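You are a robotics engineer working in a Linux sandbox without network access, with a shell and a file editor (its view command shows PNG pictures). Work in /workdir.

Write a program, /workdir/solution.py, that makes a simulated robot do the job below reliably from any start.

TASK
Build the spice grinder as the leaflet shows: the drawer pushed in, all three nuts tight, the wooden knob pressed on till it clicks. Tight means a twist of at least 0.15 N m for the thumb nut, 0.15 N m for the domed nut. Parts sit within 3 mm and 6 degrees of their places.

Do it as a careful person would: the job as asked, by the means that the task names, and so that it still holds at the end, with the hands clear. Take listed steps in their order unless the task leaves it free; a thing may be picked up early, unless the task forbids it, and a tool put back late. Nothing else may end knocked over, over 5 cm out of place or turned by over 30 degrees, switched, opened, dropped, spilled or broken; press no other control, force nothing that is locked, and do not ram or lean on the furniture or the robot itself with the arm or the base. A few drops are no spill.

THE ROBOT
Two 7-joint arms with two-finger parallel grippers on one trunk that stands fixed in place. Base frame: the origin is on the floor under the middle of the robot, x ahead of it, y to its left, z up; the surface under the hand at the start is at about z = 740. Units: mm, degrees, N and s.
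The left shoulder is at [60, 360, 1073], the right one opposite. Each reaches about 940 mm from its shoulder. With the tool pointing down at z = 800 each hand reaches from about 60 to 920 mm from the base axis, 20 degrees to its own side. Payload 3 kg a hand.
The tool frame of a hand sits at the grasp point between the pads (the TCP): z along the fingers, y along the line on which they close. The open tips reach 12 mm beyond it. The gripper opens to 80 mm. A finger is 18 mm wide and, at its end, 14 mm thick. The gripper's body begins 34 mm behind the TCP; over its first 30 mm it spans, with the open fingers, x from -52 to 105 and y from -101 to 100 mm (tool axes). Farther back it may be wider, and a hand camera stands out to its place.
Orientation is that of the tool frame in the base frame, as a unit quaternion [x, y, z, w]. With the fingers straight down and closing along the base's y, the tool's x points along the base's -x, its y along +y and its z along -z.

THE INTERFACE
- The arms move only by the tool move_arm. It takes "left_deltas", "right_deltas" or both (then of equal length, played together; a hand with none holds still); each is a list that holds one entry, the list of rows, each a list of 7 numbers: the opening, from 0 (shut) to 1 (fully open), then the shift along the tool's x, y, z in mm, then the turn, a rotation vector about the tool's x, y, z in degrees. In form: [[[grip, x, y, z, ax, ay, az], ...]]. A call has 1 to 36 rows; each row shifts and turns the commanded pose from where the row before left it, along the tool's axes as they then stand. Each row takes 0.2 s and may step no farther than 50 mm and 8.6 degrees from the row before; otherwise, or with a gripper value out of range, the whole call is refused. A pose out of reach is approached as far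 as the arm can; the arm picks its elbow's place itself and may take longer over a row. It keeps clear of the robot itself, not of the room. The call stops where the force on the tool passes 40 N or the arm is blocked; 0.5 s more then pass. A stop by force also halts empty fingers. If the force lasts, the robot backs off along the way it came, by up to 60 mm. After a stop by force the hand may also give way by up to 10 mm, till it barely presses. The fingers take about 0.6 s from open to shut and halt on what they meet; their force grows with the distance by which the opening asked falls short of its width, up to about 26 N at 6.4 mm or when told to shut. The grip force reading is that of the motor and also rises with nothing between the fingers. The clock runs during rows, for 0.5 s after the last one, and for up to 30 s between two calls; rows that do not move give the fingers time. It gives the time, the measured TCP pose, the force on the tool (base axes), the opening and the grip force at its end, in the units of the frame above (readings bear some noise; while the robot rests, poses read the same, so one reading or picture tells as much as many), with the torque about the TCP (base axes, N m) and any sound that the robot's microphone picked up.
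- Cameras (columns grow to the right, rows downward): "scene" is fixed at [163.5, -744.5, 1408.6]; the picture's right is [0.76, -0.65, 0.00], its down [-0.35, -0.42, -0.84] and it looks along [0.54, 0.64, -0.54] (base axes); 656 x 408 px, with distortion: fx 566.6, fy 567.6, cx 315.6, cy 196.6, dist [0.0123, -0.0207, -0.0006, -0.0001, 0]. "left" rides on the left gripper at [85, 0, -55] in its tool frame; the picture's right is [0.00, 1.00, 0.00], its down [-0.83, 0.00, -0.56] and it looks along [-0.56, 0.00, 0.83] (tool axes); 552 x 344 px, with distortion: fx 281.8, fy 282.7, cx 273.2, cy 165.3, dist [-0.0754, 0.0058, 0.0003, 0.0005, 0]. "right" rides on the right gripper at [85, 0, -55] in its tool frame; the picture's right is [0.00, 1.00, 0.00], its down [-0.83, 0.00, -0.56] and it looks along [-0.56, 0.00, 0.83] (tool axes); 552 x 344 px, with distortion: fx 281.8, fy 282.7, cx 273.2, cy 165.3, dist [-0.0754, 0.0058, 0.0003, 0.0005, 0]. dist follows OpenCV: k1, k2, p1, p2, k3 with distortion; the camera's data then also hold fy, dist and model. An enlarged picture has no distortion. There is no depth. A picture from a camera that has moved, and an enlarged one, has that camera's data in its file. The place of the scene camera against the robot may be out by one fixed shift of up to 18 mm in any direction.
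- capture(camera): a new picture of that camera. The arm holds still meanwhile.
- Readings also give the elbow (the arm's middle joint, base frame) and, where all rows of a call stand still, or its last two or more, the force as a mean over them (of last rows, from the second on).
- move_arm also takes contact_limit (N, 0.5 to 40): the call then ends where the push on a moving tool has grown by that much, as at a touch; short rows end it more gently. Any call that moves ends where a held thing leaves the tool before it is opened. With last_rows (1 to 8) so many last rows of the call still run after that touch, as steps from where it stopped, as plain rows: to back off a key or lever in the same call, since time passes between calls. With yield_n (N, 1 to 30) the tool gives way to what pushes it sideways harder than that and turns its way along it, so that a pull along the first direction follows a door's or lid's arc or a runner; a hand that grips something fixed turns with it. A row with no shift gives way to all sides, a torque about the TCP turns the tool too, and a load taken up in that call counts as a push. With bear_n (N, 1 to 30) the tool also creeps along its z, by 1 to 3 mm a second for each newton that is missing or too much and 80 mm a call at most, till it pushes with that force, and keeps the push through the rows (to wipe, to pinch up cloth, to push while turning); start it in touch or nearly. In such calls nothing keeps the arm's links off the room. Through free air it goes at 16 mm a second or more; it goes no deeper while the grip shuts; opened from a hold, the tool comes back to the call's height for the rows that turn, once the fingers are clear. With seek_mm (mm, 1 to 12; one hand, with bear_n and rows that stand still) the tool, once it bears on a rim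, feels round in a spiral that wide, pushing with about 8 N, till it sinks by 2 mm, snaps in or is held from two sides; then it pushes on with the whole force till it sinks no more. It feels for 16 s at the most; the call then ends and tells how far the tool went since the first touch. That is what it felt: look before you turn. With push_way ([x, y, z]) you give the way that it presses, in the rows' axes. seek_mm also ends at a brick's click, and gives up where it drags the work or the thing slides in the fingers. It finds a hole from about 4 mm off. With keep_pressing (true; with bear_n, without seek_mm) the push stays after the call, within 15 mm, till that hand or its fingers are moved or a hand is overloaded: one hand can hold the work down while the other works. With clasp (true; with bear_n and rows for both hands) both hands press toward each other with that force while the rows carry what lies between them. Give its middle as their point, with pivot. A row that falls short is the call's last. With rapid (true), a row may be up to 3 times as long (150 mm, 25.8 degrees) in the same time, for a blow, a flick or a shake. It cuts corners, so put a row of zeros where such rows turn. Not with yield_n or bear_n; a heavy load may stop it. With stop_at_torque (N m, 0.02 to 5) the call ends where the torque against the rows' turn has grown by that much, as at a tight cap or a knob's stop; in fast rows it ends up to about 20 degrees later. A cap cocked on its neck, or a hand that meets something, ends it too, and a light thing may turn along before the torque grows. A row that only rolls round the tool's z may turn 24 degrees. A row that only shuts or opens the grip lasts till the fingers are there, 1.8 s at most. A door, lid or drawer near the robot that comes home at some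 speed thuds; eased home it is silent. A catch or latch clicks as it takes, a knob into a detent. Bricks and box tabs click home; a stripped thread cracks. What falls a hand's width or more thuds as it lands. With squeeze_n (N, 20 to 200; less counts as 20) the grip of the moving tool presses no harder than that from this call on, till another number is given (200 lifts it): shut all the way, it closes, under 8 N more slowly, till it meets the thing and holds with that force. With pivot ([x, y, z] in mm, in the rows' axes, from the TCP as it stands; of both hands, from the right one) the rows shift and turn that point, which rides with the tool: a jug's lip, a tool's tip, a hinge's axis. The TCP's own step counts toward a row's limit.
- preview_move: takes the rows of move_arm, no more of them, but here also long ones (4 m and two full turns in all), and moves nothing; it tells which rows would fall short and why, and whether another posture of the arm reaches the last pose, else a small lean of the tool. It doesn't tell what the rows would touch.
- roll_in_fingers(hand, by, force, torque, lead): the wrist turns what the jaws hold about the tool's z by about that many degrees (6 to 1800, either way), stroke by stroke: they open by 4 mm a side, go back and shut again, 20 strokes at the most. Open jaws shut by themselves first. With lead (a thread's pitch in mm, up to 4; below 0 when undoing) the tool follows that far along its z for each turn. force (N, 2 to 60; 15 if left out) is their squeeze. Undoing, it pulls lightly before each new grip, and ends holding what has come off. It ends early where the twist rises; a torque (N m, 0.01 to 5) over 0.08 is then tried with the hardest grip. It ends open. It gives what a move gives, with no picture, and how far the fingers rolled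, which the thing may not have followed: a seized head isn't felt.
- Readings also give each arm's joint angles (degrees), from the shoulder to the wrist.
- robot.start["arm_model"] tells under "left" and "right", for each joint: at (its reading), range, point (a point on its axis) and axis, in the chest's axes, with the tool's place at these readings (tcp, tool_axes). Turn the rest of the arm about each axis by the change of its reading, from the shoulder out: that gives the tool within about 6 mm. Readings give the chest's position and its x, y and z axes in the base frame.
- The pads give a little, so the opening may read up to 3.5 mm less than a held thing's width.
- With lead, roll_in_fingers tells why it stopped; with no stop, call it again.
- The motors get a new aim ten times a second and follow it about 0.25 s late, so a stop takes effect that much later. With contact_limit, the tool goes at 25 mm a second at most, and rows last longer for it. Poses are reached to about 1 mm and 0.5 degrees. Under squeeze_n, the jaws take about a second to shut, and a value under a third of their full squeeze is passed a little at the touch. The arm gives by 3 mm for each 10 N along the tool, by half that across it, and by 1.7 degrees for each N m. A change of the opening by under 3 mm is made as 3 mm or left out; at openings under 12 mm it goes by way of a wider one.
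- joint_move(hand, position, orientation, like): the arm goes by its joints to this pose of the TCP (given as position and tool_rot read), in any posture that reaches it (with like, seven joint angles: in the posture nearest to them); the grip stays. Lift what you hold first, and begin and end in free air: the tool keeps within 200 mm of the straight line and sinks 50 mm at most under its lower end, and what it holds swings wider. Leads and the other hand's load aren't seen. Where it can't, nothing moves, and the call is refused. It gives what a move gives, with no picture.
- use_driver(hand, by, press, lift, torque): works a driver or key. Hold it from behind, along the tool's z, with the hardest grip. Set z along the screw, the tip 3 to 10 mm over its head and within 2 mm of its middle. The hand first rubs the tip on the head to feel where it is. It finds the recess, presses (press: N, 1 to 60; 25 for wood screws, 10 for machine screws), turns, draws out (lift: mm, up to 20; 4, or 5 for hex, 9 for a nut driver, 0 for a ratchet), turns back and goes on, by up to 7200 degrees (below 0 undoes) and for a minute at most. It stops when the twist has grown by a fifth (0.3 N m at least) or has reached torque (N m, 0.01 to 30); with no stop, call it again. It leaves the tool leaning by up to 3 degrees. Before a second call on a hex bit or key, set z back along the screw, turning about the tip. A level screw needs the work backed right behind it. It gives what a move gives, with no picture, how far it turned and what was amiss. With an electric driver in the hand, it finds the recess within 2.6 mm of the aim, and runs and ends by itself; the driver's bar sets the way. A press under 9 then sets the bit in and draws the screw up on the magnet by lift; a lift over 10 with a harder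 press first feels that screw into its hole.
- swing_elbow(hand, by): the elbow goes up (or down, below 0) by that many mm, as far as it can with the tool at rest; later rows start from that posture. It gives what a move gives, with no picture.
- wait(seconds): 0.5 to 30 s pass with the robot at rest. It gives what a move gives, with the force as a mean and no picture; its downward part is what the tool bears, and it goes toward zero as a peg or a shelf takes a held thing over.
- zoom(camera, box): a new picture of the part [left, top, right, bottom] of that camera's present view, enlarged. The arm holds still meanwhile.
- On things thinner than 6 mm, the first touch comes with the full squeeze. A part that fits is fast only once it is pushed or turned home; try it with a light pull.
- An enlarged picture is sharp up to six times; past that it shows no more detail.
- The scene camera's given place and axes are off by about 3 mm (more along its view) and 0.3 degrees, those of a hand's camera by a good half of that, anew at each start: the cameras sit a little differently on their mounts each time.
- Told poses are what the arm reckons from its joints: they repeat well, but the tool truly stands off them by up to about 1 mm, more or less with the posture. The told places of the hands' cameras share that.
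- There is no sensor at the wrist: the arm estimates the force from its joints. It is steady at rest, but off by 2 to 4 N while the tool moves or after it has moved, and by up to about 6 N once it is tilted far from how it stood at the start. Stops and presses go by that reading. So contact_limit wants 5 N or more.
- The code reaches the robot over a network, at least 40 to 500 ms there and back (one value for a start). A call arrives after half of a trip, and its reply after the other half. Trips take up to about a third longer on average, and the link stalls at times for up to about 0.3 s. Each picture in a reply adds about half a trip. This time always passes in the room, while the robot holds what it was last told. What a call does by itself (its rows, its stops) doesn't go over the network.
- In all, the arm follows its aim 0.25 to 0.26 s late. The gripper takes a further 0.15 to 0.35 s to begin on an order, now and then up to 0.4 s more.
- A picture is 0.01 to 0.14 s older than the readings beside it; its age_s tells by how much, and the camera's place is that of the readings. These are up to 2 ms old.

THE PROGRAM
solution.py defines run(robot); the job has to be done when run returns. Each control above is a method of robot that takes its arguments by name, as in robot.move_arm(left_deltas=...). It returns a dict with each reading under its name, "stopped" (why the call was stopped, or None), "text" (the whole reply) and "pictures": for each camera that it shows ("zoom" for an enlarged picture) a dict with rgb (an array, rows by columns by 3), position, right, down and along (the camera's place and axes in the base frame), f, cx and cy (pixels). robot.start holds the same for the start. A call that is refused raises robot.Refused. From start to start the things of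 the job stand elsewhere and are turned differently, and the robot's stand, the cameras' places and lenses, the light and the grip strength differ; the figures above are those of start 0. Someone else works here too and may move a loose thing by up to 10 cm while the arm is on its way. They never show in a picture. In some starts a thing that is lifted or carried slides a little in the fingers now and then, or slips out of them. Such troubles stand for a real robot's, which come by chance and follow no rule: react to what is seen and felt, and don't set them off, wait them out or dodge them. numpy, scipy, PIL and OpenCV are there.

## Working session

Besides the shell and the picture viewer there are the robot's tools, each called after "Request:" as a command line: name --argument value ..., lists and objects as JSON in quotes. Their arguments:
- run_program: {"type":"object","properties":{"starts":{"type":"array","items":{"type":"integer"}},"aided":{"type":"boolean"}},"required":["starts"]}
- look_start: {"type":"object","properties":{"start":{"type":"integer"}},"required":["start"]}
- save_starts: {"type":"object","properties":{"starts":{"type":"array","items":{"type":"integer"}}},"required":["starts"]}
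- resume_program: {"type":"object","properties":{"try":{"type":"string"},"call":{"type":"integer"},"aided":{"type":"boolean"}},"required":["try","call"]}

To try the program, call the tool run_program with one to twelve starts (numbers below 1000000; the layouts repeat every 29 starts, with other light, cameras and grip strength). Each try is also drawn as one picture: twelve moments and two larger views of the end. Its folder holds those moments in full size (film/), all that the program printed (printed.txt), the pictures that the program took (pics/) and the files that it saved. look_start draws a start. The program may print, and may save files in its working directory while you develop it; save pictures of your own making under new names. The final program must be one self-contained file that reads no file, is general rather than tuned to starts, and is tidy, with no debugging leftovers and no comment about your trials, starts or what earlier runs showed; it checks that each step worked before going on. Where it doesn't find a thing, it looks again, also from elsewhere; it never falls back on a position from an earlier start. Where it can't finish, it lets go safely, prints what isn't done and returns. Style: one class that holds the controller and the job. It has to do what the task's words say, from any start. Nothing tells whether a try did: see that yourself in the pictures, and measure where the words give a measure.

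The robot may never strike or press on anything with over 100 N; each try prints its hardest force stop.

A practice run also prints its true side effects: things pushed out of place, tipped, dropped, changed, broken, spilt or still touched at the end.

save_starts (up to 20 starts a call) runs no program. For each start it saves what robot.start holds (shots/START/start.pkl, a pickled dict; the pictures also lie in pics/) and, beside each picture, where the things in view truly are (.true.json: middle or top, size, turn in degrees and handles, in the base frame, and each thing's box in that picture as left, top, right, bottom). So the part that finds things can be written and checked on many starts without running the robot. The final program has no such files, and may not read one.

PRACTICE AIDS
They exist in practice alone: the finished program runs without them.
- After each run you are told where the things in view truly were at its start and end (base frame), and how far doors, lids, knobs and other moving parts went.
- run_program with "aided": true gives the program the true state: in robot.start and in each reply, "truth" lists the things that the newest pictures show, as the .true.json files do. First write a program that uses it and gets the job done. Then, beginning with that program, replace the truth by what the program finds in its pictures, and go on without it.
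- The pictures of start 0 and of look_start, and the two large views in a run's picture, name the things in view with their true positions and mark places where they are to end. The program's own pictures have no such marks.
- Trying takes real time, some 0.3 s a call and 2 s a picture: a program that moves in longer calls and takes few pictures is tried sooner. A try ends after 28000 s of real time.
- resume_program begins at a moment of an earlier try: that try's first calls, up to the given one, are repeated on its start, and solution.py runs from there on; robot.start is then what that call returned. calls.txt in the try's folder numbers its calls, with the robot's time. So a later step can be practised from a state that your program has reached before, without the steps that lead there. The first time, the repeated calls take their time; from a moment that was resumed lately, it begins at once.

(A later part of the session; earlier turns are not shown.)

```bash
cd /workdir && cat src/10_geometry* src/20_parts* src/25_holds*
```

```text
"""Build the spice grinder of the leaflet with two arms and their hand cameras.

Every part is a few blocks and turned shapes. The same models serve to find a
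part by its colours, to measure its pose by its edges, and to keep the hands
clear of it. Poses are 4 x 4 matrices; lengths are in mm, angles in degrees.
"""

import contextlib
import functools
import itertools

import cv2
import numpy as np
from numpy.linalg import inv, norm
from scipy.spatial import cKDTree
from scipy.spatial.transform import Rotation

TABLE_Z = 740.0
UP = np.array([0.0, 0.0, 1.0])
HANDS = ("left", "right")


# ---------------------------------------------------------------- poses

def shift(x=0.0, y=0.0, z=0.0):
    pose = np.eye(4)
    pose[:3, 3] = x, y, z
    return pose


def turn(x=0.0, y=0.0, z=0.0):
    """The pose turned by a rotation vector."""
    pose = np.eye(4)
    pose[:3, :3] = Rotation.from_rotvec([x, y, z], degrees=True).as_matrix()
    return pose


def carry(pose, points):
    return np.asarray(points, float) @ pose[:3, :3].T + pose[:3, 3]


def rotation_of(pose):
    return Rotation.from_matrix(pose[:3, :3]).as_rotvec(degrees=True)


def yaw_of(pose):
    return np.degrees(np.arctan2(pose[1, 0] - pose[0, 1], pose[0, 0] + pose[1, 1]))


def tilt_of(pose):
    return np.degrees(np.arccos(np.clip(pose[2, 2], -1, 1)))


def wrap(angle):
    return (angle + 180.0) % 360.0 - 180.0


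def on_table(x, y, yaw=0.0):
    return shift(x, y, TABLE_Z) @ turn(z=yaw)


def levelled(pose):
    return shift(*pose[:3, 3]) @ turn(z=yaw_of(pose))


def raised(pose, height):
    return shift(z=height) @ pose


DOWN = turn(y=180)


# ---------------------------------------------------------------- solids

def block(colour, x, y, z, holes=(), frame=np.eye(4)):
    """A box; each extent is a (low, high) pair or a half width."""
    low, high = np.array([(-e, e) if np.isscalar(e) else e for e in (x, y, z)], float).T
    return dict(colour=colour, frame=frame, low=low, high=high, profile=None, holes=holes)


def turned(colour, profile, holes=(), frame=np.eye(4)):
    """A body of revolution about z, from (radius, height) pairs."""
    profile = np.array(profile, float)
    radius = profile[:, 0].max()
    solid = block(colour, radius, radius, (profile[0, 1], profile[-1, 1]), holes, frame)
    return dict(solid, profile=profile)


def wire(lines):
    """Straight edges with no body between them."""
    lines = np.array(lines, float)
    return dict(block(None, 0, 0, 0), lines=lines)


def bore(radius, low, high, x=0.0):
    return turned(None, [(radius, low), (radius, high)], frame=shift(x))


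def inside(solid, points, depth):
    """Which points, given in the solid's own frame, lie deeper than depth in it."""
    within = np.all((points > solid["low"] + depth) & (points < solid["high"] - depth), axis=-1)
    if solid["profile"] is not None:
        radius, height = solid["profile"].T
        limit = np.interp(points[..., 2], height, radius) - depth
        within &= np.hypot(points[..., 0], points[..., 1]) < limit
    for hole in solid["holes"]:
        within &= ~inside(hole, carry(inv(hole["frame"]), points), -depth)
    return within


def placed(solids, pose):
    return [dict(solid, frame=pose @ solid["frame"]) for solid in solids]


def hidden(points, eye, solids):
    """Which points cannot be seen from the eye."""
    blocked = np.zeros(len(points), bool)
    for solid in solids:
        back = inv(solid["frame"])
        start = carry(back, points)
        ray = carry(back, eye) - start + 1e-9
        first, second = (solid["low"] - start) / ray, (solid["high"] - start) / ray
        enter = np.maximum(np.minimum(first, second).max(axis=1), 0)
        leave = np.minimum(np.maximum(first, second).min(axis=1), 1)
        hit = np.flatnonzero((leave > enter) & ~blocked)
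        along = enter[hit, None] + (leave - enter)[hit, None] * np.linspace(0.01, 0.99, 36)
        samples = start[hit, None] + along[..., None] * ray[hit, None]
        blocked[hit] = inside(solid, samples, 0.15).any(axis=1)
    return blocked


def line_points(start, end, spacing):
    count = max(1, round(norm(end - start) / spacing))
    points = start + np.outer((np.arange(count) + 0.5) / count, end - start)
    return points, np.tile((end - start) / norm(end - start), (count, 1))


def circle_points(radius, height, spacing):
    angle = np.linspace(0, 2 * np.pi, max(8, round(2 * np.pi * radius / spacing)), endpoint=False)
    cos, sin = np.cos(angle), np.sin(angle)
    return np.c_[radius * cos, radius * sin, height + 0 * cos], np.c_[-sin, cos, 0 * cos]


def solid_edges(solid, eye, spacing):
    """Lines that may show from the eye, as (points, tangents, is a sharp corner)."""
    lines = []
    if "lines" in solid:
        lines = [(*line_points(a, b, spacing), True) for a, b in solid["lines"]]
    elif solid["profile"] is None:
        corners = np.array(list(itertools.product(*zip(solid["low"], solid["high"]))))
        for a, b in itertools.combinations(corners, 2):
            if np.count_nonzero(a != b) == 1:
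                lines.append((*line_points(a, b, spacing), True))
    else:
        profile = solid["profile"]
        steps = np.diff(profile, axis=0)
        slopes = np.degrees(np.r_[0, np.arctan2(steps[:, 1], steps[:, 0]), np.pi])
        for (radius, height), bend in zip(profile, np.abs(np.diff(slopes))):
            lines.append((*circle_points(radius, height, spacing), bend > 40))
        ex, ey, ez = carry(inv(solid["frame"]), eye)
        for (r, z), (dr, dz) in zip(profile, steps):
            cosine = (r + dr / dz * (ez - z)) / np.hypot(ex, ey) if dz else 2.0
            for side in (-1, 1) if abs(cosine) < 1 else ():
                angle = np.arctan2(ey, ex) + side * np.arccos(cosine)
                out = np.array([np.cos(angle), np.sin(angle), 0.0])
                ends = r * out + z * UP, (r + dr) * out + (z + dz) * UP
                lines.append((*line_points(*ends, spacing), True))
    frame = solid["frame"]
    lines = [(carry(frame, p), t @ frame[:3, :3].T, sharp) for p, t, sharp in lines]
    for hole in placed(solid["holes"], frame):
        lines += solid_edges(hole, eye, spacing)
    return lines


def surface_points(solid, spacing):
    """Points all over a solid, in the frame that it is placed in."""
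    if solid["profile"] is None:
        axes = [np.linspace(a, b, int((b - a) / spacing) + 2)
                for a, b in zip(solid["low"], solid["high"])]
        points = np.stack(np.meshgrid(*axes), axis=-1).reshape(-1, 3)
        points = points[np.any((points == solid["low"]) | (points == solid["high"]), axis=1)]
    else:
        outline = np.vstack([[0, solid["low"][2]], solid["profile"], [0, solid["high"][2]]])
        rings = [np.linspace(a, b, int(norm(b - a) / spacing) + 1, endpoint=False)
                 for a, b in zip(outline, outline[1:])]
        points = np.vstack([circle_points(r, z, spacing)[0] for r, z in np.vstack(rings)])
    points = np.vstack([points] + [surface_points(hole, spacing) for hole in solid["holes"]])
    nudges = np.array(list(itertools.product((-0.4, 0.4), repeat=3)))
    return carry(solid["frame"], points[inside(solid, points + nudges[:, None], 0.0).any(axis=0)])


def distance_to(solid, points):
    """Distance of points, in the solid's own frame, to the box or cylinder round it."""
    x, y, z = np.maximum(solid["low"] - points, points - solid["high"]).T
    if solid["profile"] is not None:
        x, y = np.hypot(*points.T[:2]) - solid["high"][0], z
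        z = np.full_like(y, -np.inf)
    outside = np.sqrt(sum(np.maximum(gap, 0) ** 2 for gap in (x, y, z)))
    return outside + np.minimum(np.maximum(x, np.maximum(y, z)), 0)


def corners_of(solids):
    return np.vstack([carry(s["frame"], list(itertools.product(*zip(s["low"], s["high"]))))
                      for s in solids])

# ---------------------------------------------------------------- the parts

POST = [(3, 82), (3, 131), (2.85, 131), (2.85, 146), (2.0, 147)]
THUMB_NUT = [turned("brass", [(11.9, 0), (11.9, 14)], [bore(3.4, 0, 14)])]

SOLIDS = {
    "case": [
        block("black", 74, 66, (2, 14)),
        block("dark wood", 62, 58, (14, 72),
              [block(None, 42.3, (-58, 46), (14, 56.5)), bore(21.3, 70, 72)]),
        block("dark wood", 72, 62, (72, 82), [bore(21.3, 72, 82)]),
        turned("steel", POST, frame=shift(60)),
        turned("steel", POST, frame=shift(-60)),
    ],
    "drawer": [
        block("pale wood", 41.5, (-36, 62), (0, 39), [block(None, 36.5, (-36, 57), (4, 39))]),
        block("dark wood", 45, (-44, -36), (0, 45)),
        turned("brass", [(4, 44), (4, 53), (8.7, 53), (8.7, 60), (6, 63.5)],
               frame=shift(z=22) @ turn(x=90)),
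    ],
    "ring": [
        turned("black", [(20.3, 0), (20.3, 11), (26, 11), (26, 21.4), (25.4, 22)],
               [turned(None, [(13, 0), (13, 11), (17.7, 22)])]),
    ],
    "shaft": [
        turned("steel", [(12.5, 0), (12.5, 11.5), (5.95, 31.5), (5.95, 80), (4.8, 80), (4.8, 88),
                         (2.85, 89), (2.85, 102), (2.0, 103)]),
    ],
    "hopper": [
        turned("copper", [(31, 0), (31, 11), (48, 42)],
               [turned(None, [(27, 0), (27, 11), (44.5, 42)])]),
    ],
    "bridge": [
        block("black", 70, 14, (0, 8), [bore(9.5, 0, 8), bore(3.5, 0, 8, 60), bore(3.5, 0, 8, -60)]),
    ],
    "first thumb nut": THUMB_NUT,
    "second thumb nut": THUMB_NUT,
    "bushing": [turned("grey", [(9, 0), (9, 6), (13, 6), (13, 15)], [bore(6.2, 0, 15)])],
    "collar": [turned("grey", [(19.9, 0), (19.9, 9)], [bore(6.2, 0, 9)])],
    "crank": [
        block("red", 11, 11, (0, 10), [block(None, 4.25, 4.25, (0, 10))]),
        block("red", (11, 99), 7.5, (0, 8)),
        turned("steel", [(4.2, 8), (4.2, 24), (3.2, 25)], frame=shift(90)),
    ],
    "domed nut": [turned("black", [(12.9, 0), (12.9, 14), (11, 17), (6, 19)])],
    "knob": [turned("pale wood", [(10.5, 0), (10.5, 15), (14, 22), (15, 29), (9, 37)])],
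    "rest": [
        block("pale wood", (31, 42), 52, (0, 10)),
        block("pale wood", (-42, -31), 52, (0, 10)),
        block("pale wood", 31, 7, (0, 4)),
    ],
    "leaflet": [block("paper", 210, (0, 2), (0, 305), frame=shift(y=-96) @ turn(x=-30))],
}


def finger_solids(gap):
    fingers = []
    for frame in (shift(y=gap / 2), turn(z=180) @ shift(y=gap / 2)):
        fingers += [block(None, 9, (0, 14), (-9, 12), frame=frame),
                    block(None, 10, (0, 20), (-18, -9), frame=frame),
                    block(None, 11, (0, 27), (-34, -18), frame=frame)]
    return fingers


PALM = [
    block(None, 19, 101, (-55, -34)),
    block(None, 30, 101, (-103, -55)),
    block(None, (-52, -26), 20, (-83, -47)),
    block(None, (70, 110), 15, (-88, -49)),
    block(None, (30, 72), 10, (-105, -62)),
    block(None, 22, (0, 95), (-150, -103)),
    turned(None, [(50, -270), (50, -103)]),
]

# The outline of an open finger's pad, as the hand's camera sees it.
PAD_OUTLINE = np.array([
    [(8.2, 54.0, 10.5), (8.2, 39.9, 10.0)], [(8.2, 49.8, 9.7), (8.2, 49.9, -4.3)],
    [(8.2, 55.0, 9.8), (8.2, 55.1, -4.4)], [(7.2, 48.9, -4.9), (-8.8, 48.9, -4.8)],
    [(-9.8, 48.8, -4.8), (-9.8, 41.2, -4.6)], [(-9.8, 40.7, -3.7), (-9.8, 40.7, 1.6)]])
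OPEN_PADS = [wire(np.vstack([PAD_OUTLINE, PAD_OUTLINE * (1, -1, 1)]))]
# In the case's frame: where each part belongs, and the height at which its underside
# first meets what it goes on.
SEATS = {
    "drawer": (shift(0, -22.3, 14.5), None),
    "ring": (shift(z=70.5), 82),
    "shaft": (shift(z=70), 93),
    "hopper": (shift(z=82), 93),
    "bridge": (shift(z=124), 147),
    "first thumb nut": (shift(60, 0, 132), 147),
    "second thumb nut": (shift(-60, 0, 132), 147),
    "bushing": (shift(z=126), 173),
    "collar": (shift(z=141), 173),
    "crank": (shift(z=150), 173),
    "domed nut": (shift(z=160), 173),
    "knob": (shift(90, 0, 158), 175),
}
# The parts that go on another part than the case, and the point on it to aim for.
GUIDES = {
    "bushing": ("shaft", (0, 0, 90)), "collar": ("shaft", (0, 0, 90)),
    "crank": ("shaft", (0, 0, 90)), "domed nut": ("shaft", (0, 0, 100)),
    "knob": ("crank", (90, 0, 25)),
}

# Round parts: the height of the grasp point on the axis, and the width there.
ROUND_HOLDS = {
    "ring": (25.5, 51.5), "shaft": (75, 11), "first thumb nut": (15, 23),
    "second thumb nut": (15, 23), "bushing": (20, 25.5), "collar": (14, 39),
    "domed nut": (15, 24.5), "knob": (29, 29),
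}


def is_round(name):
    return name in ROUND_HOLDS or name == "hopper"


def basic_holds(name):
    """Grasps in a part's frame, as (tool pose, width, whether it serves for fitting)."""
    around, both_ways = range(0, 360, 15), (0, 180)
    if name in ROUND_HOLDS:
        height, width = ROUND_HOLDS[name]
        return [(shift(z=height) @ turn(z=a) @ DOWN, width, True) for a in around]
    if name == "hopper":
        return [(turn(z=a) @ shift(0, 43.5, 36.5) @ turn(x=-29.5) @ turn(z=b) @ DOWN, 3.6, True)
                for a in around for b in both_ways]
    if name == "case":
        return [(shift(0, y, 83.3) @ turn(z=a) @ DOWN, 42.8, True)
                for y in (-40.7, 40.7) for a in both_ways]
    if name == "drawer":
        sides = [(shift(x, y, 36) @ turn(z=a) @ DOWN, 5, (y, a) == (-22, 90))
                 for x in (-39, 39) for y in (-22, 40) for a in (90, -90)]
        ends = [(shift(0, y, z) @ turn(z=a) @ DOWN, width, False)
                for y, z, width in ((-40, 46, 8), (59.5, 36, 5)) for a in both_ways]
        return sides + ends
    if name == "bridge":
        return [(shift(x, 0, 14.3) @ turn(z=a) @ DOWN, 27.5, abs(x) == 29)
                for x in (-29, 29, 0, -52, 52) for a in both_ways]
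    arm = [(shift(x, 0, 13.7) @ turn(z=a) @ DOWN, 15 if x else 22, x == 0)
           for x in (0, 24, 46, 68) for a in both_ways]
    return arm + [(shift(90, 0, 25) @ turn(z=a) @ DOWN, 8.4, False) for a in around[::2]]


def holds(name, pose, for_fitting):
    """The ways to take a part as it lies. Leaning ones reach farther, and stand it up."""
    lie = turn(z=-yaw_of(pose)) @ shift(*-pose[:2, 3]) @ pose if tilt_of(pose) > 3 else on_table(0, 0)
    return holds_as_it_lies(name, tuple(lie.round(4).flat), for_fitting)


@functools.cache
def holds_as_it_lies(name, lie, for_fitting):
    pose, tips = np.reshape(lie, (4, 4)), finger_solids(0)
    lying = tilt_of(pose) > 45
    pitches = range(-135, 136, 15) if lying else (0,) if for_fitting else range(-50, 51, 10)
    rolls = (0,) if for_fitting or is_round(name) else (0, -6, 6, -12, 12)
    found = []
    for (basic, width, fits), pitch, roll in itertools.product(basic_holds(name), pitches, rolls):
        grasp, opening = basic @ turn(y=pitch), min(80, width + (9 if name == "case" else 17))
        level = abs((pose @ grasp)[2, 1]) < 0.13 and (pose @ grasp)[2, 2] < -0.6
        if for_fitting and (lying or not fits) or lying and not level:
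            continue
        upright, leaning = lowest(tips, [pose @ basic, pose @ grasp])
        grasp = inv(pose) @ raised(pose @ grasp, max(0, (1.8 if lying else upright) - leaning))
        taken = raised(grasp, abs(roll) * (-0.4 if name == "case" else 0.25)) @ turn(x=roll)
        if min(clearances(PALM, [taken], cloud(name)) - 3,
               clearances(finger_solids(opening), [taken], cloud(name))) > 0:
            found.append(dict(grasp=grasp, taken=taken, width=width, opening=opening,
                              cost=abs(pitch) / 5 + abs(roll) + 4 * (not fits)))
    return found


def resting(name, tilt=0):
    """The pose of a part that lies at the origin, tipped over by tilt."""
    if name in ("bridge", "case", "leaflet"):
        return shift(z=10 * (name == "bridge"))
    points = np.vstack([surface_points(s, 2) for s in placed(SOLIDS[name], turn(y=tilt))])
    return shift(z=-points[:, 2].min()) @ turn(y=tilt)


@functools.cache
def cloud(name):
    """Points all over a part, to keep clear of."""
    spacing = {"leaflet": 10, "case": 6, "drawer": 5}.get(name, 3.5)
    return np.vstack([surface_points(solid, spacing) for solid in SOLIDS[name]])
```

```bash
cd /workdir && cat src/30_edges* src/40_search* src/50_arm*
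```

```text
# ---------------------------------------------------------------- measuring by edges

def project(view, points):
    """Pixels of points in a view, and whether each lies in the picture."""
    x, y, depth = np.moveaxis(carry(inv(view["camera"]), points), -1, 0)
    x, y = x / np.maximum(depth, 1.0), y / np.maximum(depth, 1.0)
    k1, k2, p1, p2, k3 = view["dist"]
    square = np.minimum(x * x + y * y, 2.0)
    gain = 1 + square * (k1 + square * (k2 + square * k3))
    u = view["cx"] + view["fx"] * (x * gain + 2 * p1 * x * y + p2 * (square + 2 * x * x))
    v = view["cy"] + view["fy"] * (y * gain + 2 * p2 * x * y + p1 * (square + 2 * y * y))
    height, width = view["rgb"].shape[:2]
    shown = (depth > 1) & (u > 2) & (u < width - 3) & (v > 2) & (v < height - 3)
    return np.stack([u, v], axis=-1), shown


def sample(image, pixels):
    return cv2.remap(image, pixels.astype(np.float32), None, cv2.INTER_LINEAR,
                     borderMode=cv2.BORDER_REPLICATE)


def visible_edges(solids, view, others):
    """Points, tangents and weights of the edges of placed solids that a view shows."""
    eye = view["camera"][:3, 3]
    size = max(np.max(solid["high"] - solid["low"]) for solid in solids)
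    lines = [line for solid in solids for line in solid_edges(solid, eye, 0.6 + size / 50)]
    points, tangents = (np.vstack([line[k] for line in lines]) for k in (0, 1))
    sharp = np.concatenate([np.full(len(line[0]), line[2]) for line in lines])
    beyond = points + 0.8 * (points - eye) / norm(points - eye, axis=1)[:, None]
    crease = np.any([inside(s, carry(inv(s["frame"]), beyond), 0.02) for s in solids], axis=0)
    keep = project(view, points)[1] & (sharp | ~crease)
    keep[keep] = ~hidden(points[keep], eye, solids + others + view["hands"])
    return points[keep], tangents[keep], np.where(crease, 0.4, 1.0)[keep]


def edge_evidence(view, points, tangents, reach):
    """Contrast across each model edge, at offsets of up to reach mm to both sides.

    Returns the offsets, the contrast there, and each edge's sideways direction.
    """
    pixels = project(view, points)[0]
    along = project(view, points + 0.1 * tangents)[0] - pixels
    along /= norm(along, axis=1)[:, None] + 1e-9
    across = along[:, ::-1] * (1, -1)
    moves = np.stack([project(view, points + 0.1 * axis)[0] - pixels for axis in np.eye(3)], 1)
    sideways = np.einsum("nij,nj->ni", moves, across) / 0.1
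    scale = norm(sideways, axis=1)
    blur = max(0.7, np.median(scale) * reach / 14)
    image = cv2.GaussianBlur(view["rgb"].astype(np.float32), (0, 0), blur)
    offsets = np.linspace(-reach, reach, 41)
    line = pixels[:, None] + across[:, None] * (scale[:, None] * offsets)[..., None]
    sides = [sum(sample(image, line + (side * across + k * along)[:, None] * blur)
                 for k in (-2, 0, 2)) / 3 for side in (-1, 1)]
    contrast = norm(sides[1] - sides[0], axis=-1) / (norm(sides[0] + sides[1], axis=-1) + 120)
    return offsets, contrast, sideways / scale[:, None]


def contrast_peaks(offsets, contrast):
    """Place and strength (0 to 1) of every local peak; strength 0 elsewhere."""
    before, peak, after = contrast[:, :-2], contrast[:, 1:-1], contrast[:, 2:]
    is_peak = (peak > before) & (peak >= after)
    nudge = 0.5 * (before - after) / np.minimum(before - 2 * peak + after, -1e-9)
    place = offsets[1:-1] + np.clip(nudge, -1, 1) * (offsets[1] - offsets[0])
    return place, is_peak * peak ** 2 / (peak ** 2 + 0.022 ** 2)


def solve_edges(place, strength, weight, jacobian, spread, drift, width, search):
    """The small move that lays the most model edges on peaks, within a prior spread."""
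    step = np.zeros(6)
    if search:
        grid = np.arange(-24, 25) * width / 4
        score = (strength[:, None] * np.exp(-0.5 * ((grid[:, None] - place[:, None]) / width) ** 2))
        score = score.max(axis=2) * weight[:, None]
        draws = np.random.default_rng(0).normal(size=(600, 6)) * spread
        for shrink in (1.0, 0.4, 0.15):
            trials = np.vstack([step, step + draws * shrink])
            cells = np.clip(np.rint(jacobian @ trials.T * 4 / width) + 24, 0, 48).astype(int)
            total = np.take_along_axis(score, cells, axis=1).sum(axis=0) / weight.sum()
            step = trials[np.argmax(total - 0.004 * (((trials + drift) / spread) ** 2).sum(axis=1))]
    for _ in range(8):
        error = place - (jacobian @ step)[:, None]
        belief = strength * np.exp(-0.5 * (error / width) ** 2)
        belief *= (weight / (belief.sum(axis=1) + 0.25))[:, None] * 30 / weight.sum() / width ** 2
        normal = jacobian.T @ (belief.sum(axis=1)[:, None] * jacobian) + np.diag(spread ** -2.0)
        pull = jacobian.T @ (belief * error).sum(axis=1) - (step + drift) / spread ** 2
        step = step + np.linalg.solve(normal, pull)
    error = place - (jacobian @ step)[:, None]
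    return step, (strength * np.exp(-0.5 * (error / width) ** 2)).max(axis=1)


def fit_pose(solids, pose, views, others, spread, reach, axes=np.eye(4)):
    """Refine a pose by the edges in the views; returns it with the share of edges found.

    spread holds the likely shifts and turns along the given axes, and reach is how
    far an edge may be from where the pose puts it.
    """
    spread, axes, drift = np.array(spread, float), axes[:3, :3], np.zeros(6)
    middle = np.mean([carry(s["frame"], (s["low"] + s["high"]) / 2) for s in solids], axis=0)
    distance = min(norm(view["camera"][:3, 3] - pose[:3, 3]) / view["fx"] for view in views)
    finest = max(1.2, 3.6 * distance)
    for stage, span in enumerate(np.geomspace(max(reach, finest), finest, 3)):
        centre, found = carry(pose, middle), []
        for view in views:
            points, tangents, weight = visible_edges(placed(solids, pose), view, others)
            if len(points):
                offsets, contrast, sideways = edge_evidence(view, points, tangents, span)
                levers = np.radians(np.cross(points - centre, sideways))
                found.append((*contrast_peaks(offsets, contrast), weight,
                              np.hstack([sideways @ axes, levers @ axes])))
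        if sum(len(entry[0]) for entry in found) < 25:
            return pose, 0.0
        place, strength, weight, jacobian = (np.concatenate(column) for column in zip(*found))
        step, support = solve_edges(place, strength, weight, jacobian, spread, drift,
                                    span / 6, search=stage == 0)
        drift += step
        pose = shift(*(centre + axes @ step[:3])) @ turn(*(axes @ step[3:])) @ shift(*-centre) @ pose
    return pose, float(np.average(support, weights=weight ** 3))


# ---------------------------------------------------------------- finding by colour

# Mean and spread of log brightness, log red/green and log blue/green, against the table's.
COLOURS = {
    "table": ((-0.15, 0.0, 0.0), (0.7, 0.055, 0.06)),
    "black": ((-1.7, 0.11, 0.14), (0.4, 0.09, 0.1)),
    "grey": ((-0.1, 0.15, 0.1), (0.45, 0.07, 0.07)),
    "brass": ((-0.6, 0.37, -0.8), (0.6, 0.13, 0.25)),
    "copper": ((-0.9, 0.8, -0.48), (0.7, 0.2, 0.2)),
    "dark wood": ((-1.0, 0.45, -0.08), (0.5, 0.08, 0.09)),
    "pale wood": ((-0.5, 0.33, -0.21), (0.6, 0.07, 0.08)),
    "red": ((-1.1, 1.1, 0.05), (0.6, 0.25, 0.14)),
}
CELL = 2.5
GRID = np.stack(np.meshgrid(np.arange(280, 1200, CELL), np.arange(-680, 680, CELL),
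                            indexing="ij"), axis=-1)


def table_colour(views):
    pixels = np.vstack([view["rgb"][::4, ::4].reshape(-1, 3) for view in views]).astype(float)
    green = (pixels[:, 1] > pixels[:, 0]) & (pixels[:, 1] > pixels[:, 2] * 1.04)
    return np.median(pixels[green] if green.any() else pixels, axis=0)


def colour_maps(view):
    """How likely each pixel is to show each material."""
    if "maps" not in view:
        smooth = cv2.GaussianBlur(view["rgb"].astype(np.float32), (0, 0), 0.8)
        red, green, blue = np.moveaxis(np.log((smooth + 8) / (view["table"] + 8)), -1, 0)
        features = np.stack([green, red - green, blue - green], axis=-1)
        odds = {name: np.exp(-0.5 * (((features - mean) / spread) ** 2).sum(axis=-1))
                for name, (mean, spread) in COLOURS.items()}
        total = sum(odds.values()) + 0.01
        maps = {name: value / total for name, value in odds.items()}
        maps["paper"] = 1 - maps["table"]
        # Polished steel mirrors the table, and shows only by standing out from it.
        ground = cv2.medianBlur(view["rgb"][..., 1].copy(), 2 * round(view["fx"] / 18) + 1)
        contrast = np.abs(np.log((smooth[..., 1] + 8) / (ground + 8.0)))
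        maps["steel"] = np.clip(contrast / 0.16, 0, 1) * (maps["table"] + maps["grey"])
        view["maps"] = {name: value.astype(np.float32) for name, value in maps.items()}
    return view["maps"]


def unexplained(view, solids):
    """The pixels of a view that neither the solids nor the hands cover."""
    mask = np.ones(view["rgb"].shape[:2], np.float32)
    for solid in solids + view["hands"]:
        points = surface_points(solid, 4 + np.max(solid["high"] - solid["low"]) / 12)
        points = points[carry(inv(view["camera"]), points)[:, 2] > 20]
        if len(points) > 2:
            pixels = np.clip(project(view, points)[0], -5000, 5000).astype(np.int32)
            hull = cv2.convexHull(pixels)
            cv2.fillConvexPoly(mask, hull, 0)
            cv2.polylines(mask, [hull], True, 0, 4)
    return mask


def layer_maker(views, known):
    """Gives layer(colour, *heights): from -1 to 1, whether the views show that colour there."""
    masks = [unexplained(view, known) for view in views]
    coarse = cv2.resize(GRID, None, fx=0.25, fy=0.25)

    @functools.cache
    def layer(colour, *heights):
        total, weight = 0.0, 0.3
        for view, mask in zip(views, masks):
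            share, seen = 0.0, 1.0
            for height in heights:
                plane = np.dstack([coarse, np.full(coarse.shape[:2], TABLE_Z + height)])
                pixels = cv2.resize(project(view, plane)[0].astype(np.float32), GRID.shape[1::-1])
                share = np.maximum(share, sample(colour_maps(view)[colour], pixels))
                seen = seen * cv2.remap(mask, pixels, None, cv2.INTER_LINEAR)
            total, weight = total + seen * (2 * share - 1), weight + seen
        return total / weight

    return layer


def wall_distance(views):
    """The x at which the table ends ahead of the robot."""
    table = cv2.blur(layer_maker(views, [])("table", 0), (5, 5)) > 0.3
    ends = np.where(table, GRID[..., 0], 0).max(axis=0)
    return np.percentile(ends[(GRID[0, :, 1] > 50) & (GRID[0, :, 1] < 450)], 60)


def colour_probes(solids):
    """Points, in groups of one colour and height, that show of solids from above."""
    groups = {}
    for solid in solids:
        if solid["colour"] == "steel":
            along = np.linspace(solid["low"][2], solid["high"][2], 21 if len(solids) == 1 else 0)
            points = carry(solid["frame"], np.outer(along, UP))
        else:
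            points = surface_points(solid, CELL) - 0.8 * UP
            points = points[inside(solid, carry(inv(solid["frame"]), points), 0.3)] + 0.8 * UP
            points = points[~hidden(points, 1e4 * UP, solids) & (points[:, 2] < 100)]
        step = max(4, round(np.ptp(points[:, 2]) / 8)) if len(points) else 1
        for point in points:
            groups.setdefault((solid["colour"], round(point[2] / step) * step), []).append(point)
    return groups


def template_score(layer, groups, outline, yaw):
    """For every grid cell, how well the probes fit there with bare table round them."""
    half = int(norm(outline[:, :2], axis=1).max() / CELL) + 7

    def cells(points):
        return np.rint(carry(turn(z=yaw), points)[:, :2] / CELL).astype(np.int32) + half

    score, count = 0.0, sum(map(len, groups.values()))
    for (colour, height), points in groups.items():
        kernel = np.zeros((2 * half + 1,) * 2, np.float32)
        np.add.at(kernel, tuple(cells(points).T), 1 / count)
        score = score + cv2.filter2D(layer(colour, height), -1, kernel)
    outside = np.ones((2 * half + 1,) * 2, np.uint8)
    cv2.fillConvexPoly(outside, cv2.convexHull(cells(outline)[:, ::-1].copy()), 0)
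    away = cv2.distanceTransform(outside, cv2.DIST_L2, 3)
    border = ((away > 0.5) & (away < 4)).astype(np.float32)
    top = max(height for _, height in groups)
    return (score + cv2.filter2D(layer("table", 0, top), -1, border / border.sum())) / 2


def candidates(layer, solids, lie, yaws, allowed, count):
    """The likeliest poses of a part that lies in a given way, each with its score."""
    groups = colour_probes(placed(solids, lie))
    outline = np.vstack([surface_points(solid, 5) for solid in placed(solids, lie)])
    outline = outline[outline[:, 2] < 100]
    scores = np.array([template_score(layer, groups, outline, yaw) for yaw in yaws])
    scores[:, ~allowed] = -1
    found = []
    for _ in range(count):
        k, i, j = np.unravel_index(np.argmax(scores), scores.shape)
        found.append((scores[k, i, j], on_table(*GRID[i, j], yaws[k]) @ lie))
        similar = np.abs(wrap(np.array(yaws) - yaws[k])) < 35
        scores[similar, max(i - 6, 0):i + 7, max(j - 6, 0):j + 7] = -1
    return found


def colour_votes(views, colour, points, solids):
    """How likely each sighting of the points is to be of that colour."""
    votes = [np.zeros(0)]
    for view in views:
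        pixels, seen = project(view, points)
        seen[seen] = ~hidden(points[seen], view["camera"][:3, 3], solids + view["hands"])
        if seen.any():
            votes.append(sample(colour_maps(view)[colour], pixels[seen][None])[0])
    return np.concatenate(votes)


def colour_share(solids, pose, views, others):
    """The share of a part's visible surface that has the colour it should have."""
    solids, votes = placed(solids, pose), []
    spacing = 1 + max(np.max(s["high"] - s["low"]) for s in solids) / 20
    for solid in solids:
        if solid["colour"] != "steel" or len(solids) == 1:
            points = surface_points(solid, spacing)
            votes.append(colour_votes(views, solid["colour"], points, solids + others))
    votes = np.concatenate(votes)
    return votes.sum() / (len(votes) + 5)


def main_colour(solids):
    return max(solids, key=lambda solid: np.prod(solid["high"] - solid["low"]))["colour"]

# ---------------------------------------------------------------- reach and paths

# The arm avoids swinging its elbow, which is the third joint's work.
EASE = np.array([1, 1, 0.25, 1, 1, 1, 1])


def arm_model(start, hand):
    """The joints of an arm, in the base frame."""
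    told, chest = start["arm_model"][hand], shift(*start["chest position"])
    chest[:3, :3] = np.transpose(start["chest axes"])
    tool = shift(*told["tcp"])
    tool[:3, :3] = np.transpose(told["tool_axes"])
    return dict(at=np.array(told["at"], float), range=np.array(told["range"], float),
                point=carry(chest, told["point"]), axis=np.array(told["axis"]) @ chest[:3, :3].T,
                tool=chest @ tool)


def arm_posture(arm, joints):
    """Tool rotations and positions, and the joints' points and axes, for rows of angles."""
    rotation, offset = np.tile(np.eye(3), (len(joints), 1, 1)), np.zeros((len(joints), 3))
    points, axes = [], []
    for point, axis, change in zip(arm["point"], arm["axis"], (joints - arm["at"]).T):
        points.append(rotation @ point + offset)
        axes.append(rotation @ axis)
        rotation = rotation @ Rotation.from_rotvec(np.outer(change, axis), degrees=True).as_matrix()
        offset = points[-1] - rotation @ point
    position = rotation @ arm["tool"][:3, 3] + offset
    return rotation @ arm["tool"][:3, :3], position, np.array(points), np.array(axes)


def forearm_clearance(arm, joints, points):
    """For rows of joint angles, how far the forearm keeps from the points and the table."""
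    _, _, places, axes = arm_posture(arm, joints)
    elbow, wrist = places[3], places[4]
    balls = np.array([wrist + share * (elbow - wrist) + side * 65 * axes[5]
                      for share in (0, 0.15, 0.3, 0.5, 0.7) for side in (-1, 0, 1)])
    gaps = cKDTree(points[points[:, 2] > TABLE_Z + 30]).query(balls, distance_upper_bound=100)[0]
    return np.minimum(gaps, balls[..., 2] - TABLE_Z).min(axis=0) - 62


def solve_arm(arm, poses):
    """Joint angles for tool poses with the elbow up, and the room left to the joints' ends."""
    poses = np.array(poses)
    joints, busy = np.tile(arm["at"], (len(poses), 1)), np.arange(len(poses))
    low, high = arm["range"].T.copy()
    low[3], low[4], high[4] = 36.0, -135.0, 135.0
    for count in range(30):
        rotation, position, points, axes = arm_posture(arm, joints[busy])
        jacobian = np.dstack([np.cross(axes, position - points) / 300, axes]).transpose(1, 2, 0)
        twist = Rotation.from_matrix(poses[busy, :3, :3] @ rotation.transpose(0, 2, 1)).as_rotvec()
        if count < 2:
            joints[:, 6] += np.degrees(np.sum(twist * jacobian[:, 3:, 6], axis=1))
            continue
        error = np.hstack([(poses[busy, :3, 3] - position) / 300, twist])
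        off = norm(error, axis=1) > 0.004
        busy, error, jacobian = busy[off], error[off], jacobian[off] * EASE
        if not len(busy):
            break
        normal = jacobian.transpose(0, 2, 1) @ jacobian + 0.003 * np.eye(7)
        step = np.degrees(np.linalg.solve(normal, jacobian.transpose(0, 2, 1) @ error[..., None]))
        joints[busy] += EASE * step[..., 0] / np.maximum(1, np.abs(step).max(axis=1) / 20)
        joints[:, :6] = np.clip(joints[:, :6], low[:6], high[:6])
    middle = (low[6] + high[6]) / 2
    joints[:, 6] = middle + wrap(joints[:, 6] - middle)
    room = np.minimum(joints - low, high - joints).min(axis=1)
    room[busy] = -1.0
    return joints, room


def heading_of(pose):
    return yaw_of(pose @ DOWN)


def heading_and_lean(pose):
    heading = heading_of(pose)
    return heading, rotation_of(inv(turn(z=heading) @ DOWN) @ pose)


def between(start, end, step=45.0, long_way=False):
    """Poses from after start to end: straight on, turning about the vertical and leaning."""
    (heading, lean), (last_heading, last_lean) = heading_and_lean(start), heading_and_lean(end)
    swing = wrap(last_heading - heading)
    swing -= 360 * np.sign(swing) * long_way
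    way = end[:3, 3] - start[:3, 3]
    count = int(max(norm(way) / step, (abs(swing) + norm(last_lean - lean)) / 8)) + 1
    return [shift(*(start[:3, 3] + f * way)) @ turn(z=heading + f * swing) @ DOWN
            @ turn(*(lean + f * (last_lean - lean))) for f in np.arange(1, count + 1) / count]


def table_path(start, end, step, angle):
    """Poses on the table from after start to end."""
    way, swing = end[:2, 3] - start[:2, 3], wrap(yaw_of(end) - yaw_of(start))
    count = int(max(norm(way) / step, abs(swing) / angle)) + 1
    return [shift(*f * way) @ levelled(start) @ turn(z=f * swing) for f in np.arange(1, count + 1) / count]


def swept(solids, distance):
    """The room that a hand's solids take up as it comes in along the tool."""
    return [dict(solid, low=solid["low"] - distance * UP) for solid in solids]


def within(points, corners, margin):
    """The points that lie in the box round some corners."""
    for axis, low, high in zip((2, 1, 0), corners.min(axis=0)[::-1], corners.max(axis=0)[::-1]):
        points = points[(points[:, axis] > low - margin) & (points[:, axis] < high + margin)]
    return points


def clearances(solids, poses, points, enough=16.0):
    """For each tool pose, the least distance between points and solids that ride with it."""
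    corners, frames = corners_of(solids), [inv(solid["frame"]) for solid in solids]
    boxes = [carry(pose, corners) for pose in poses]
    points, least = within(points, np.vstack(boxes), enough), np.full(len(poses), enough)
    for k, (pose, box) in enumerate(zip(poses, boxes)):
        near = within(carry(inv(pose), within(points, box, enough)), corners, enough)
        for solid, frame in zip(solids, frames) if len(near) else ():
            least[k] = min(least[k], distance_to(solid, carry(frame, near)).min())
    return least


def lowest(solids, poses):
    """For each pose, the height over the table of the lowest corner of solids."""
    rows = np.array(poses)[:, 2]
    return (rows[:, :3] @ corners_of(solids).T).min(axis=1) + rows[:, 3] - TABLE_Z
```

```bash
cd /workdir && cat src/60_robot*
```

```text
# ---------------------------------------------------------------- the robot and the job

CAMERA_MOUNT = shift(85, 0, -55) @ turn(y=-34.21) @ turn(z=90)
STANDBY = {"left": shift(450, 520, 1160) @ DOWN, "right": shift(450, -520, 1160) @ DOWN}
# Rounds of looks over the table: x, lean, y of the left hand, y of the right hand.
SURVEYS = (
    ((480, 20, 380, -60), (690, 0, 380, -60), (690, 0, 120, -330), (480, 20, 120, -330)),
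    ((420, 15, 20, -450), (740, 10, 220, -250), (740, 10, 480, -150), (420, 15, 480, 20)),
)
SEARCH_ORDER = ("leaflet", "case", "drawer", "hopper", "bridge", "rest", "crank", "ring", "knob",
                "collar", "bushing", "first thumb nut", "second thumb nut", "domed nut", "shaft")
# In the case's frame: room to work round it, to slide it, and to bring the drawer.
CASE_ROOM = block(None, 110, 102, (-5, 300))
SLIDING_ROOM = block(None, 88, 80, (-5, 300))
DRAWER_ROOM = (block(None, (-58, 80), (-222, 0), (11, 300)),
               block(None, (-115, 160), (-290, 0), (70, 300)))
# The fingers that stop the crank straddle its far end; that hand lies below the other one.
CRANK_FORK = shift(90, 0, -3) @ turn(z=180) @ DOWN @ turn(y=-75)
HIGH = TABLE_Z + 235


class GrinderBuilder:
    """Drives both arms and builds the grinder. A step that fails raises RuntimeError."""

    def __init__(self, robot):
        self.robot = robot
        self.reading = dict(robot.start)
        self.arms = {hand: arm_model(robot.start, hand) for hand in HANDS}
        self.opening = dict.fromkeys(HANDS, 80.0)
        self.lens = {}
        self.camera_fix = {}
        self.table_colour = {}
        self.loose = {}
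        self.fitted = {}
        self.load = None

    # ------------------------------------------------------------ moving

    def call(self, control, **arguments):
        reply = getattr(self.robot, control)(**arguments)
        self.reading.update(reply)
        return reply

    def tool(self, hand):
        pose = shift(*self.reading[hand + "_position"])
        pose[:3, :3] = Rotation.from_quat(self.reading[hand + "_tool_rot"]).as_matrix()
        return pose

    def gap(self, hand):
        return self.reading[hand + "_finger_gap"]

    def rows(self, hand, poses):
        steps = [inv(a) @ b for a, b in zip([self.tool(hand)] + poses, poses)]
        return [[self.opening[hand] / 80, *map(float, step[:3, 3]), *map(float, rotation_of(step))]
                for step in steps]

    def follow(self, hand, poses, **options):
        """Move through poses; tells whether that went without a stop."""
        for first in range(0, len(poses), 36):
            rows = self.rows(hand, poses[first:first + 36])
            if self.call("move_arm", **{hand + "_deltas": [rows]}, **options)["stopped"]:
                return False
        return True

    def move(self, hand, pose, step=40.0, **options):
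        return self.follow(hand, between(self.tool(hand), pose, step), **options)

    def stay(self, hand, rows=1, **options):
        return self.follow(hand, [self.tool(hand)] * rows, **options)

    def set_opening(self, hand, opening):
        self.opening[hand] = float(opening)
        self.stay(hand)

    def settle(self, hand, pose):
        """Repeat a short move until the measured pose is the one asked for."""
        for _ in range(4):
            error = inv(self.tool(hand)) @ pose
            if max(norm(error[:2, 3]), abs(error[2, 3]) / 2, norm(rotation_of(error))) < 0.55:
                break
            self.move(hand, pose)

    def withdraw(self, hand, distance):
        self.move(hand, self.tool(hand) @ shift(z=-distance), step=15)

    # ------------------------------------------------------------ where things are

    def pose_of(self, name):
        if self.load and self.load["name"] == name:
            return self.tool(self.load["hand"]) @ inv(self.load["grasp"])
        return self.pose_of("case") @ self.fitted[name] if name in self.fitted else self.loose[name]

    def names(self, *without):
        return [name for name in [*self.loose, *self.fitted] if name not in without]

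    def body(self, name):
        """A thing's solids in its own frame; the case's include what has been fitted to it."""
        parts = self.fitted.items() if name == "case" else ()
        return SOLIDS[name] + [s for part, pose in parts for s in placed(SOLIDS[part], pose)]

    def solids(self, *without):
        return [s for name in self.names(*without) for s in placed(SOLIDS[name], self.pose_of(name))]

    def points(self, *without):
        return np.vstack([carry(self.pose_of(name), cloud(name)) for name in self.names(*without)])

    def carried(self, hand):
        """The solids of what a hand holds, in its tool frame."""
        if self.load and self.load["hand"] == hand:
            return placed(SOLIDS[self.load["name"]], inv(self.load["grasp"]))
        return []

    # ------------------------------------------------------------ paths

    def route(self, hand, goal, floor):
        """A path up, across and down to the goal that is in reach and clear of things."""
        start, load = self.tool(hand), self.carried(hand)
        moving = PALM + finger_solids(self.gap(hand) if load else 80) + load
        closing = PALM + finger_solids(self.gap(hand) if load else self.opening[hand])
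        points = self.points(self.load["name"] if load else None) if self.loose else np.zeros((0, 3))
        base = max(floor, min(start[2, 3], goal[2, 3]))
        inward = np.array([560, np.clip((start[1, 3] + goal[1, 3]) / 2, -350, 350)])
        ways = itertools.product((14, 5), base + np.arange(0, 200, 25), (False, True), (False, True))
        for margin, height, by_middle, long_way in ways:
            first, last = (raised(pose, max(0, height - pose[2, 3])) for pose in (start, goal))
            stops = [first, last]
            if by_middle:
                stops[1:1] = [shift(*inward, height) @ turn(z=heading_of(pose)) @ DOWN for pose in stops]
            legs = [between(a, b, long_way=long_way and 2 * k + 2 == len(stops))
                    for k, (a, b) in enumerate(zip(stops, stops[1:]))]
            across = [pose for leg in legs for pose in leg]
            up, down = between(start, first), between(last, goal)
            joints, room = solve_arm(self.arms[hand], up + across + down)
            if room[len(up):].min() < 1 or np.abs(np.diff(joints, axis=0)).max() > 60:
                continue
            fine = [p for a, b in zip([first] + across, across) for p in between(a, b, 20)]
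            if (clearances(moving, fine, points).min() > margin
                    and forearm_clearance(self.arms[hand], joints[len(up):], points).min() > 0
                    and clearances(closing, between(last, goal, 15), points).min() > 1):
                return up + across + down
        raise RuntimeError(f"there is no free path for the {hand} hand")

    def travel(self, hand, goal, floor=HIGH):
        if not self.follow(hand, self.route(hand, goal, floor)):
            raise RuntimeError(f"the {hand} hand was stopped on its way")
        if norm(self.tool(hand)[:3, 3] - goal[:3, 3]) > 12:
            raise RuntimeError(f"the {hand} hand fell short")

    def stand_by(self, *hands):
        for hand in hands:
            if norm(self.tool(hand)[:3, 3] - STANDBY[hand][:3, 3]) > 20:
                self.travel(hand, STANDBY[hand])

    def strain(self, hand, poses, opening, points, twist=0):
        """How awkward each tool pose is to get into along the tool; infinite where it can't be."""
        fingers, costs = finger_solids(opening), np.full(len(poses), np.inf)
        changes = [np.eye(4), shift(z=-45)] + [turn(z=twist * k / 2) for k in (-2, -1, 1, 2) if twist]
        joints, room = solve_arm(self.arms[hand], [pose @ change for change in changes for pose in poses])
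        room = room.reshape(-1, len(poses)).min(axis=0)
        good = np.flatnonzero((room > 4) & (lowest(fingers, poses) > 0.8))
        if len(good):
            poses = np.array(poses)[good]
            bulk = np.min([clearances(swept(PALM, 45), poses, points), lowest(PALM, poses),
                           forearm_clearance(self.arms[hand], joints[good], points)], axis=0)
            tips = clearances(swept(fingers, 45), poses, points)
            cost = (np.maximum(0, 15 - bulk) ** 2 / 12 + np.maximum(0, 8 - tips) ** 2 / 6
                    + np.maximum(0, 25 - room[good]) / 3 + [abs(heading_of(p)) / 90 for p in poses])
            costs[good] = np.where((bulk > 3.5) & (tips > 1.0), cost, np.inf)
        return costs

    def takers(self, name, ways):
        """The (cost, hand, hold) in which a part can be taken, roughly from the easiest on."""
        pose, points = self.pose_of(name), self.points(name)
        for level in sorted({way["cost"] // 4 for way in ways}):
            options = []
            for hand, side in zip(HANDS, (pose[1, 3], -pose[1, 3])):
                for opening in {way["opening"] for way in ways} if side > -190 else ():
                    alike = [w for w in ways if (w["opening"], w["cost"] // 4) == (opening, level)]
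                    costs = self.strain(hand, [pose @ w["taken"] for w in alike], opening, points) if alike else ()
                    options += [(cost + way["cost"] - min(side, 100) / 40, hand, way)
                                for cost, way in zip(costs, alike) if cost < np.inf]
            yield level * 4, sorted(options, key=lambda option: option[0])[:16]

    def plan(self, name, goals, for_fitting):
        """The best hand, hold and goal for taking a part to one of the goals, or None."""
        if not goals or self.covered(name):
            return None
        pose, points = self.pose_of(name), self.points(name)
        known, twist = {}, 50 * (for_fitting and name == "crank")
        changes = [np.eye(4)] + [shift(x=85)] * (for_fitting and name == "drawer")
        best, choice, least = np.inf, None, min(extra for _, extra in goals)
        for level, options in self.takers(name, holds(name, pose, for_fitting)):
            for cost, hand, way in options:
                if cost + least + 1 >= best:
                    break
                targets = [goal @ way["grasp"] for goal, _ in goals]
                keys = [(hand, *np.round(target[:3], 2).flat) for target in targets]
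                fresh = [k for k, key in enumerate(keys) if key not in known]
                if fresh:
                    costs = sum(self.strain(hand, [targets[k] @ change for k in fresh],
                                            way["width"] + 9, points, twist) for change in changes)
                    known.update(zip([keys[k] for k in fresh], costs))
                for (goal, extra), key, target in zip(goals, keys, targets):
                    swing = abs(wrap(heading_of(target) - heading_of(pose @ way["grasp"])))
                    if cost + extra + known[key] + swing / 120 < best:
                        best, choice = cost + extra + known[key] + swing / 120, (hand, way, goal)
            if best < level + least + 6:
                break
        return choice

    # ------------------------------------------------------------ seeing

    def view_of(self, hand, picture):
        camera = shift(*picture["position"])
        axes = np.transpose([picture["right"], picture["down"], picture["along"]])
        camera[:3, :3] = Rotation.from_matrix(axes).as_matrix()
        tool = self.tool(hand)
        return dict(rgb=np.ascontiguousarray(picture["rgb"], np.uint8), told=inv(tool) @ camera,
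                    camera=tool @ self.camera_fix.get(hand, CAMERA_MOUNT), tool=tool, hand=hand,
                    fx=picture["f"], fy=picture.get("fy", picture["f"]), cx=picture["cx"],
                    cy=picture["cy"], dist=picture.get("dist", [0.0] * 5),
                    table=self.table_colour.get(hand),
                    hands=placed(finger_solids(self.gap(hand)), tool))

    def look(self, hand, around=None):
        """A view from a hand's camera; enlarged round some points, if they are given."""
        if around is None:
            self.lens[hand] = self.call("capture", camera=hand)["pictures"][hand]
            return self.view_of(hand, self.lens[hand])
        whole = self.view_of(hand, self.lens[hand])
        size = np.array(whole["rgb"].shape[1::-1])
        pixels = np.clip(project(whole, around)[0], 0, size)
        half = size / 2 * np.clip(((np.ptp(pixels, axis=0) + 36) / size).max(), 1 / 5, 1)
        middle = np.clip((pixels.min(axis=0) + pixels.max(axis=0)) / 2, half, size - half)
        box = [int(value) for value in (*(middle - half), *(middle + half))]
        return self.view_of(hand, self.call("zoom", camera=hand, box=box)["pictures"]["zoom"])

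    def calibrate(self, views):
        """Find how each camera truly sits, from the open fingers in its views."""
        for hand in HANDS:
            own = [view for view in views if view["hand"] == hand]
            in_tool = [dict(view, camera=CAMERA_MOUNT, hands=[]) for view in own]
            offset, found = fit_pose(OPEN_PADS, np.eye(4), in_tool, [], (3, 3, 3, 0.01, 0.01, 0.01), 9)
            if found < 0.4:
                raise RuntimeError(f"the {hand} camera does not show its fingers")
            self.camera_fix[hand], self.table_colour[hand] = inv(offset) @ CAMERA_MOUNT, table_colour(own)
            for view in own:
                view.update(camera=view["tool"] @ self.camera_fix[hand], table=self.table_colour[hand])

    def sweep(self, stations):
        """Views of the table from both hands."""
        views = []
        for number, (x, lean, *sides) in enumerate(stations):
            goals = {hand: shift(x, y, 1020) @ DOWN @ turn(y=lean) for hand, y in zip(HANDS, sides)}
            if number == 0:
                for hand in sorted(HANDS, key=lambda h: -abs(goals[h][1, 3])):
                    self.travel(hand, goals[hand], floor=1020)
            else:
                rows = {hand: self.rows(hand, between(self.tool(hand), goals[hand])) for hand in HANDS}
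                count = max(map(len, rows.values())) + 1
                self.call("move_arm", **{
                    hand + "_deltas": [own + [own[0][:1] + [0.0] * 6] * (count - len(own))]
                    for hand, own in rows.items()})
            for hand in HANDS:
                views.append(self.look(hand))
                views[-1]["hands"] += placed(self.carried(hand), self.tool(hand))
        return views

    def match(self, name, pose, views, known):
        """A thing's pose refined from a guess, and how well the views bear it out."""
        solids, spread = self.body(name), (3, 3, 1, 0.5, 0.5, 10 if tilt_of(pose) > 45 else 4)
        pose, edges = fit_pose(solids, pose, views, known, spread, 8)
        colours = colour_share(solids, pose, views, known)
        return pose, (2 * edges + colours) * (min(edges, colours) > 0.27)

    def search(self, name, views, known, wall):
        """The pose of a thing on the table, or None if nothing in the views is like it."""
        tilt = 80 * (name == "knob")
        if name == "leaflet":
            yaws = range(-114, -65, 3)
        elif is_round(name):
            yaws = range(0, 360 if tilt else 1, 20)
        else:
            yaws = range(0, 180 if name in ("bridge", "rest") else 360, 8)
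        allowed = GRID[..., 0] < wall - (70 if name == "leaflet" else 20)
        best, choice, layer = 0.0, None, layer_maker(views, known)
        for score, guess in candidates(layer, self.body(name), resting(name, tilt), yaws, allowed, 3):
            pose, likeness = self.match(name, guess, views, known)
            if score > 0.27 and likeness and score + likeness > best:
                best, choice = score + likeness, pose
        return choice

    def survey(self):
        """Find everything that lies on the table, from further places where need be."""
        missing = [name for name in SEARCH_ORDER if name not in self.fitted
                   and not (self.load and self.load["name"] == name)]
        views, known = [], []
        for stations in SURVEYS:
            views += self.sweep(stations)
            if len(self.camera_fix) < len(HANDS):
                self.calibrate(views)
            wall = wall_distance(views)
            for name in [name for name in missing if name in self.loose]:
                guess = self.loose[name]
                if name == "case":
                    guess = on_table(*guess[:2, 3], yaw_of(guess))
                pose, likeness = self.match(name, guess, views, self.solids(name, *self.fitted))
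                if likeness:
                    self.loose[name] = pose
                    known += placed(self.body(name), pose)
                    missing.remove(name)
            for name in list(missing):
                pose = self.search(name, views, known, wall)
                if pose is not None:
                    if name == "case" and "drawer" not in self.fitted:
                        pose = self.facing(pose, views)
                    self.loose[name] = pose
                    known += placed(self.body(name), pose)
                    missing.remove(name)
            if not missing:
                return
        raise RuntimeError("not found: " + ", ".join(missing))

    def facing(self, case, views):
        """The case's pose, turned so that its opening is on the side where it shows dark."""
        face = np.array([(x, -58.3, z) for x in range(-35, 36, 5) for z in range(20, 52, 5)])
        closed = [dict(solid, holes=()) for solid in placed(SOLIDS["case"], case)]
        for stations in (SURVEYS[1], None):
            darkness = [colour_votes(views, "black", points, closed).sum()
                        - colour_votes(views, "dark wood", points, closed).sum()
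                        for points in (carry(case, face), carry(case @ turn(z=180), face))]
            if abs(darkness[0] - darkness[1]) > 0.4 * len(face) or stations is None:
                return case @ turn(z=180 * np.argmax(darkness))
            views = views + self.sweep(stations)

    def measure(self, name, views, spread, reach=5.0, axes=np.eye(4), guesses=()):
        """The pose of a part near where it should be, or None if it is not seen there."""
        others = self.solids(name)
        fits = [fit_pose(SOLIDS[name], guess, views, others, spread, reach, axes)
                for guess in guesses or [self.pose_of(name)]]
        pose, edges = max(fits, key=lambda fit: fit[1])
        colours = colour_share(SOLIDS[name], pose, views, others)
        return pose if edges > 0.33 and edges + colours > 0.7 else None

    def relocate(self, name, view):
        """Measure a part on the table anew; it may lie flat or be propped up."""
        lying = tilt_of(self.loose[name]) > 45
        spread = (3, 3, 0.8, 0.3, 0.3, 5 if lying else 2)
        if name == "crank":
            spread = (3, 3, 2, 4, 4, 2)
        pose = self.measure(name, [view], spread, reach=7)
        if pose is None:
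            raise RuntimeError(f"the {name} is not where it was")
        self.loose[name] = levelled(pose) if tilt_of(pose) < 3 else pose

    def check_grip(self):
        if self.gap(self.load["hand"]) < self.load["width"] / 2:
            name, self.load = self.load["name"], None
            raise RuntimeError(f"the {name} slipped out of the fingers")

    def check_load(self, views):
        """Measure how the part lies in the fingers."""
        self.check_grip()
        tool = self.tool(self.load["hand"])
        pose = self.measure(self.load["name"], views, (2, 0.2, 2, 0.7, 4, 0.7), 7, axes=tool)
        if pose is not None:
            self.load["grasp"] = inv(pose) @ tool
```

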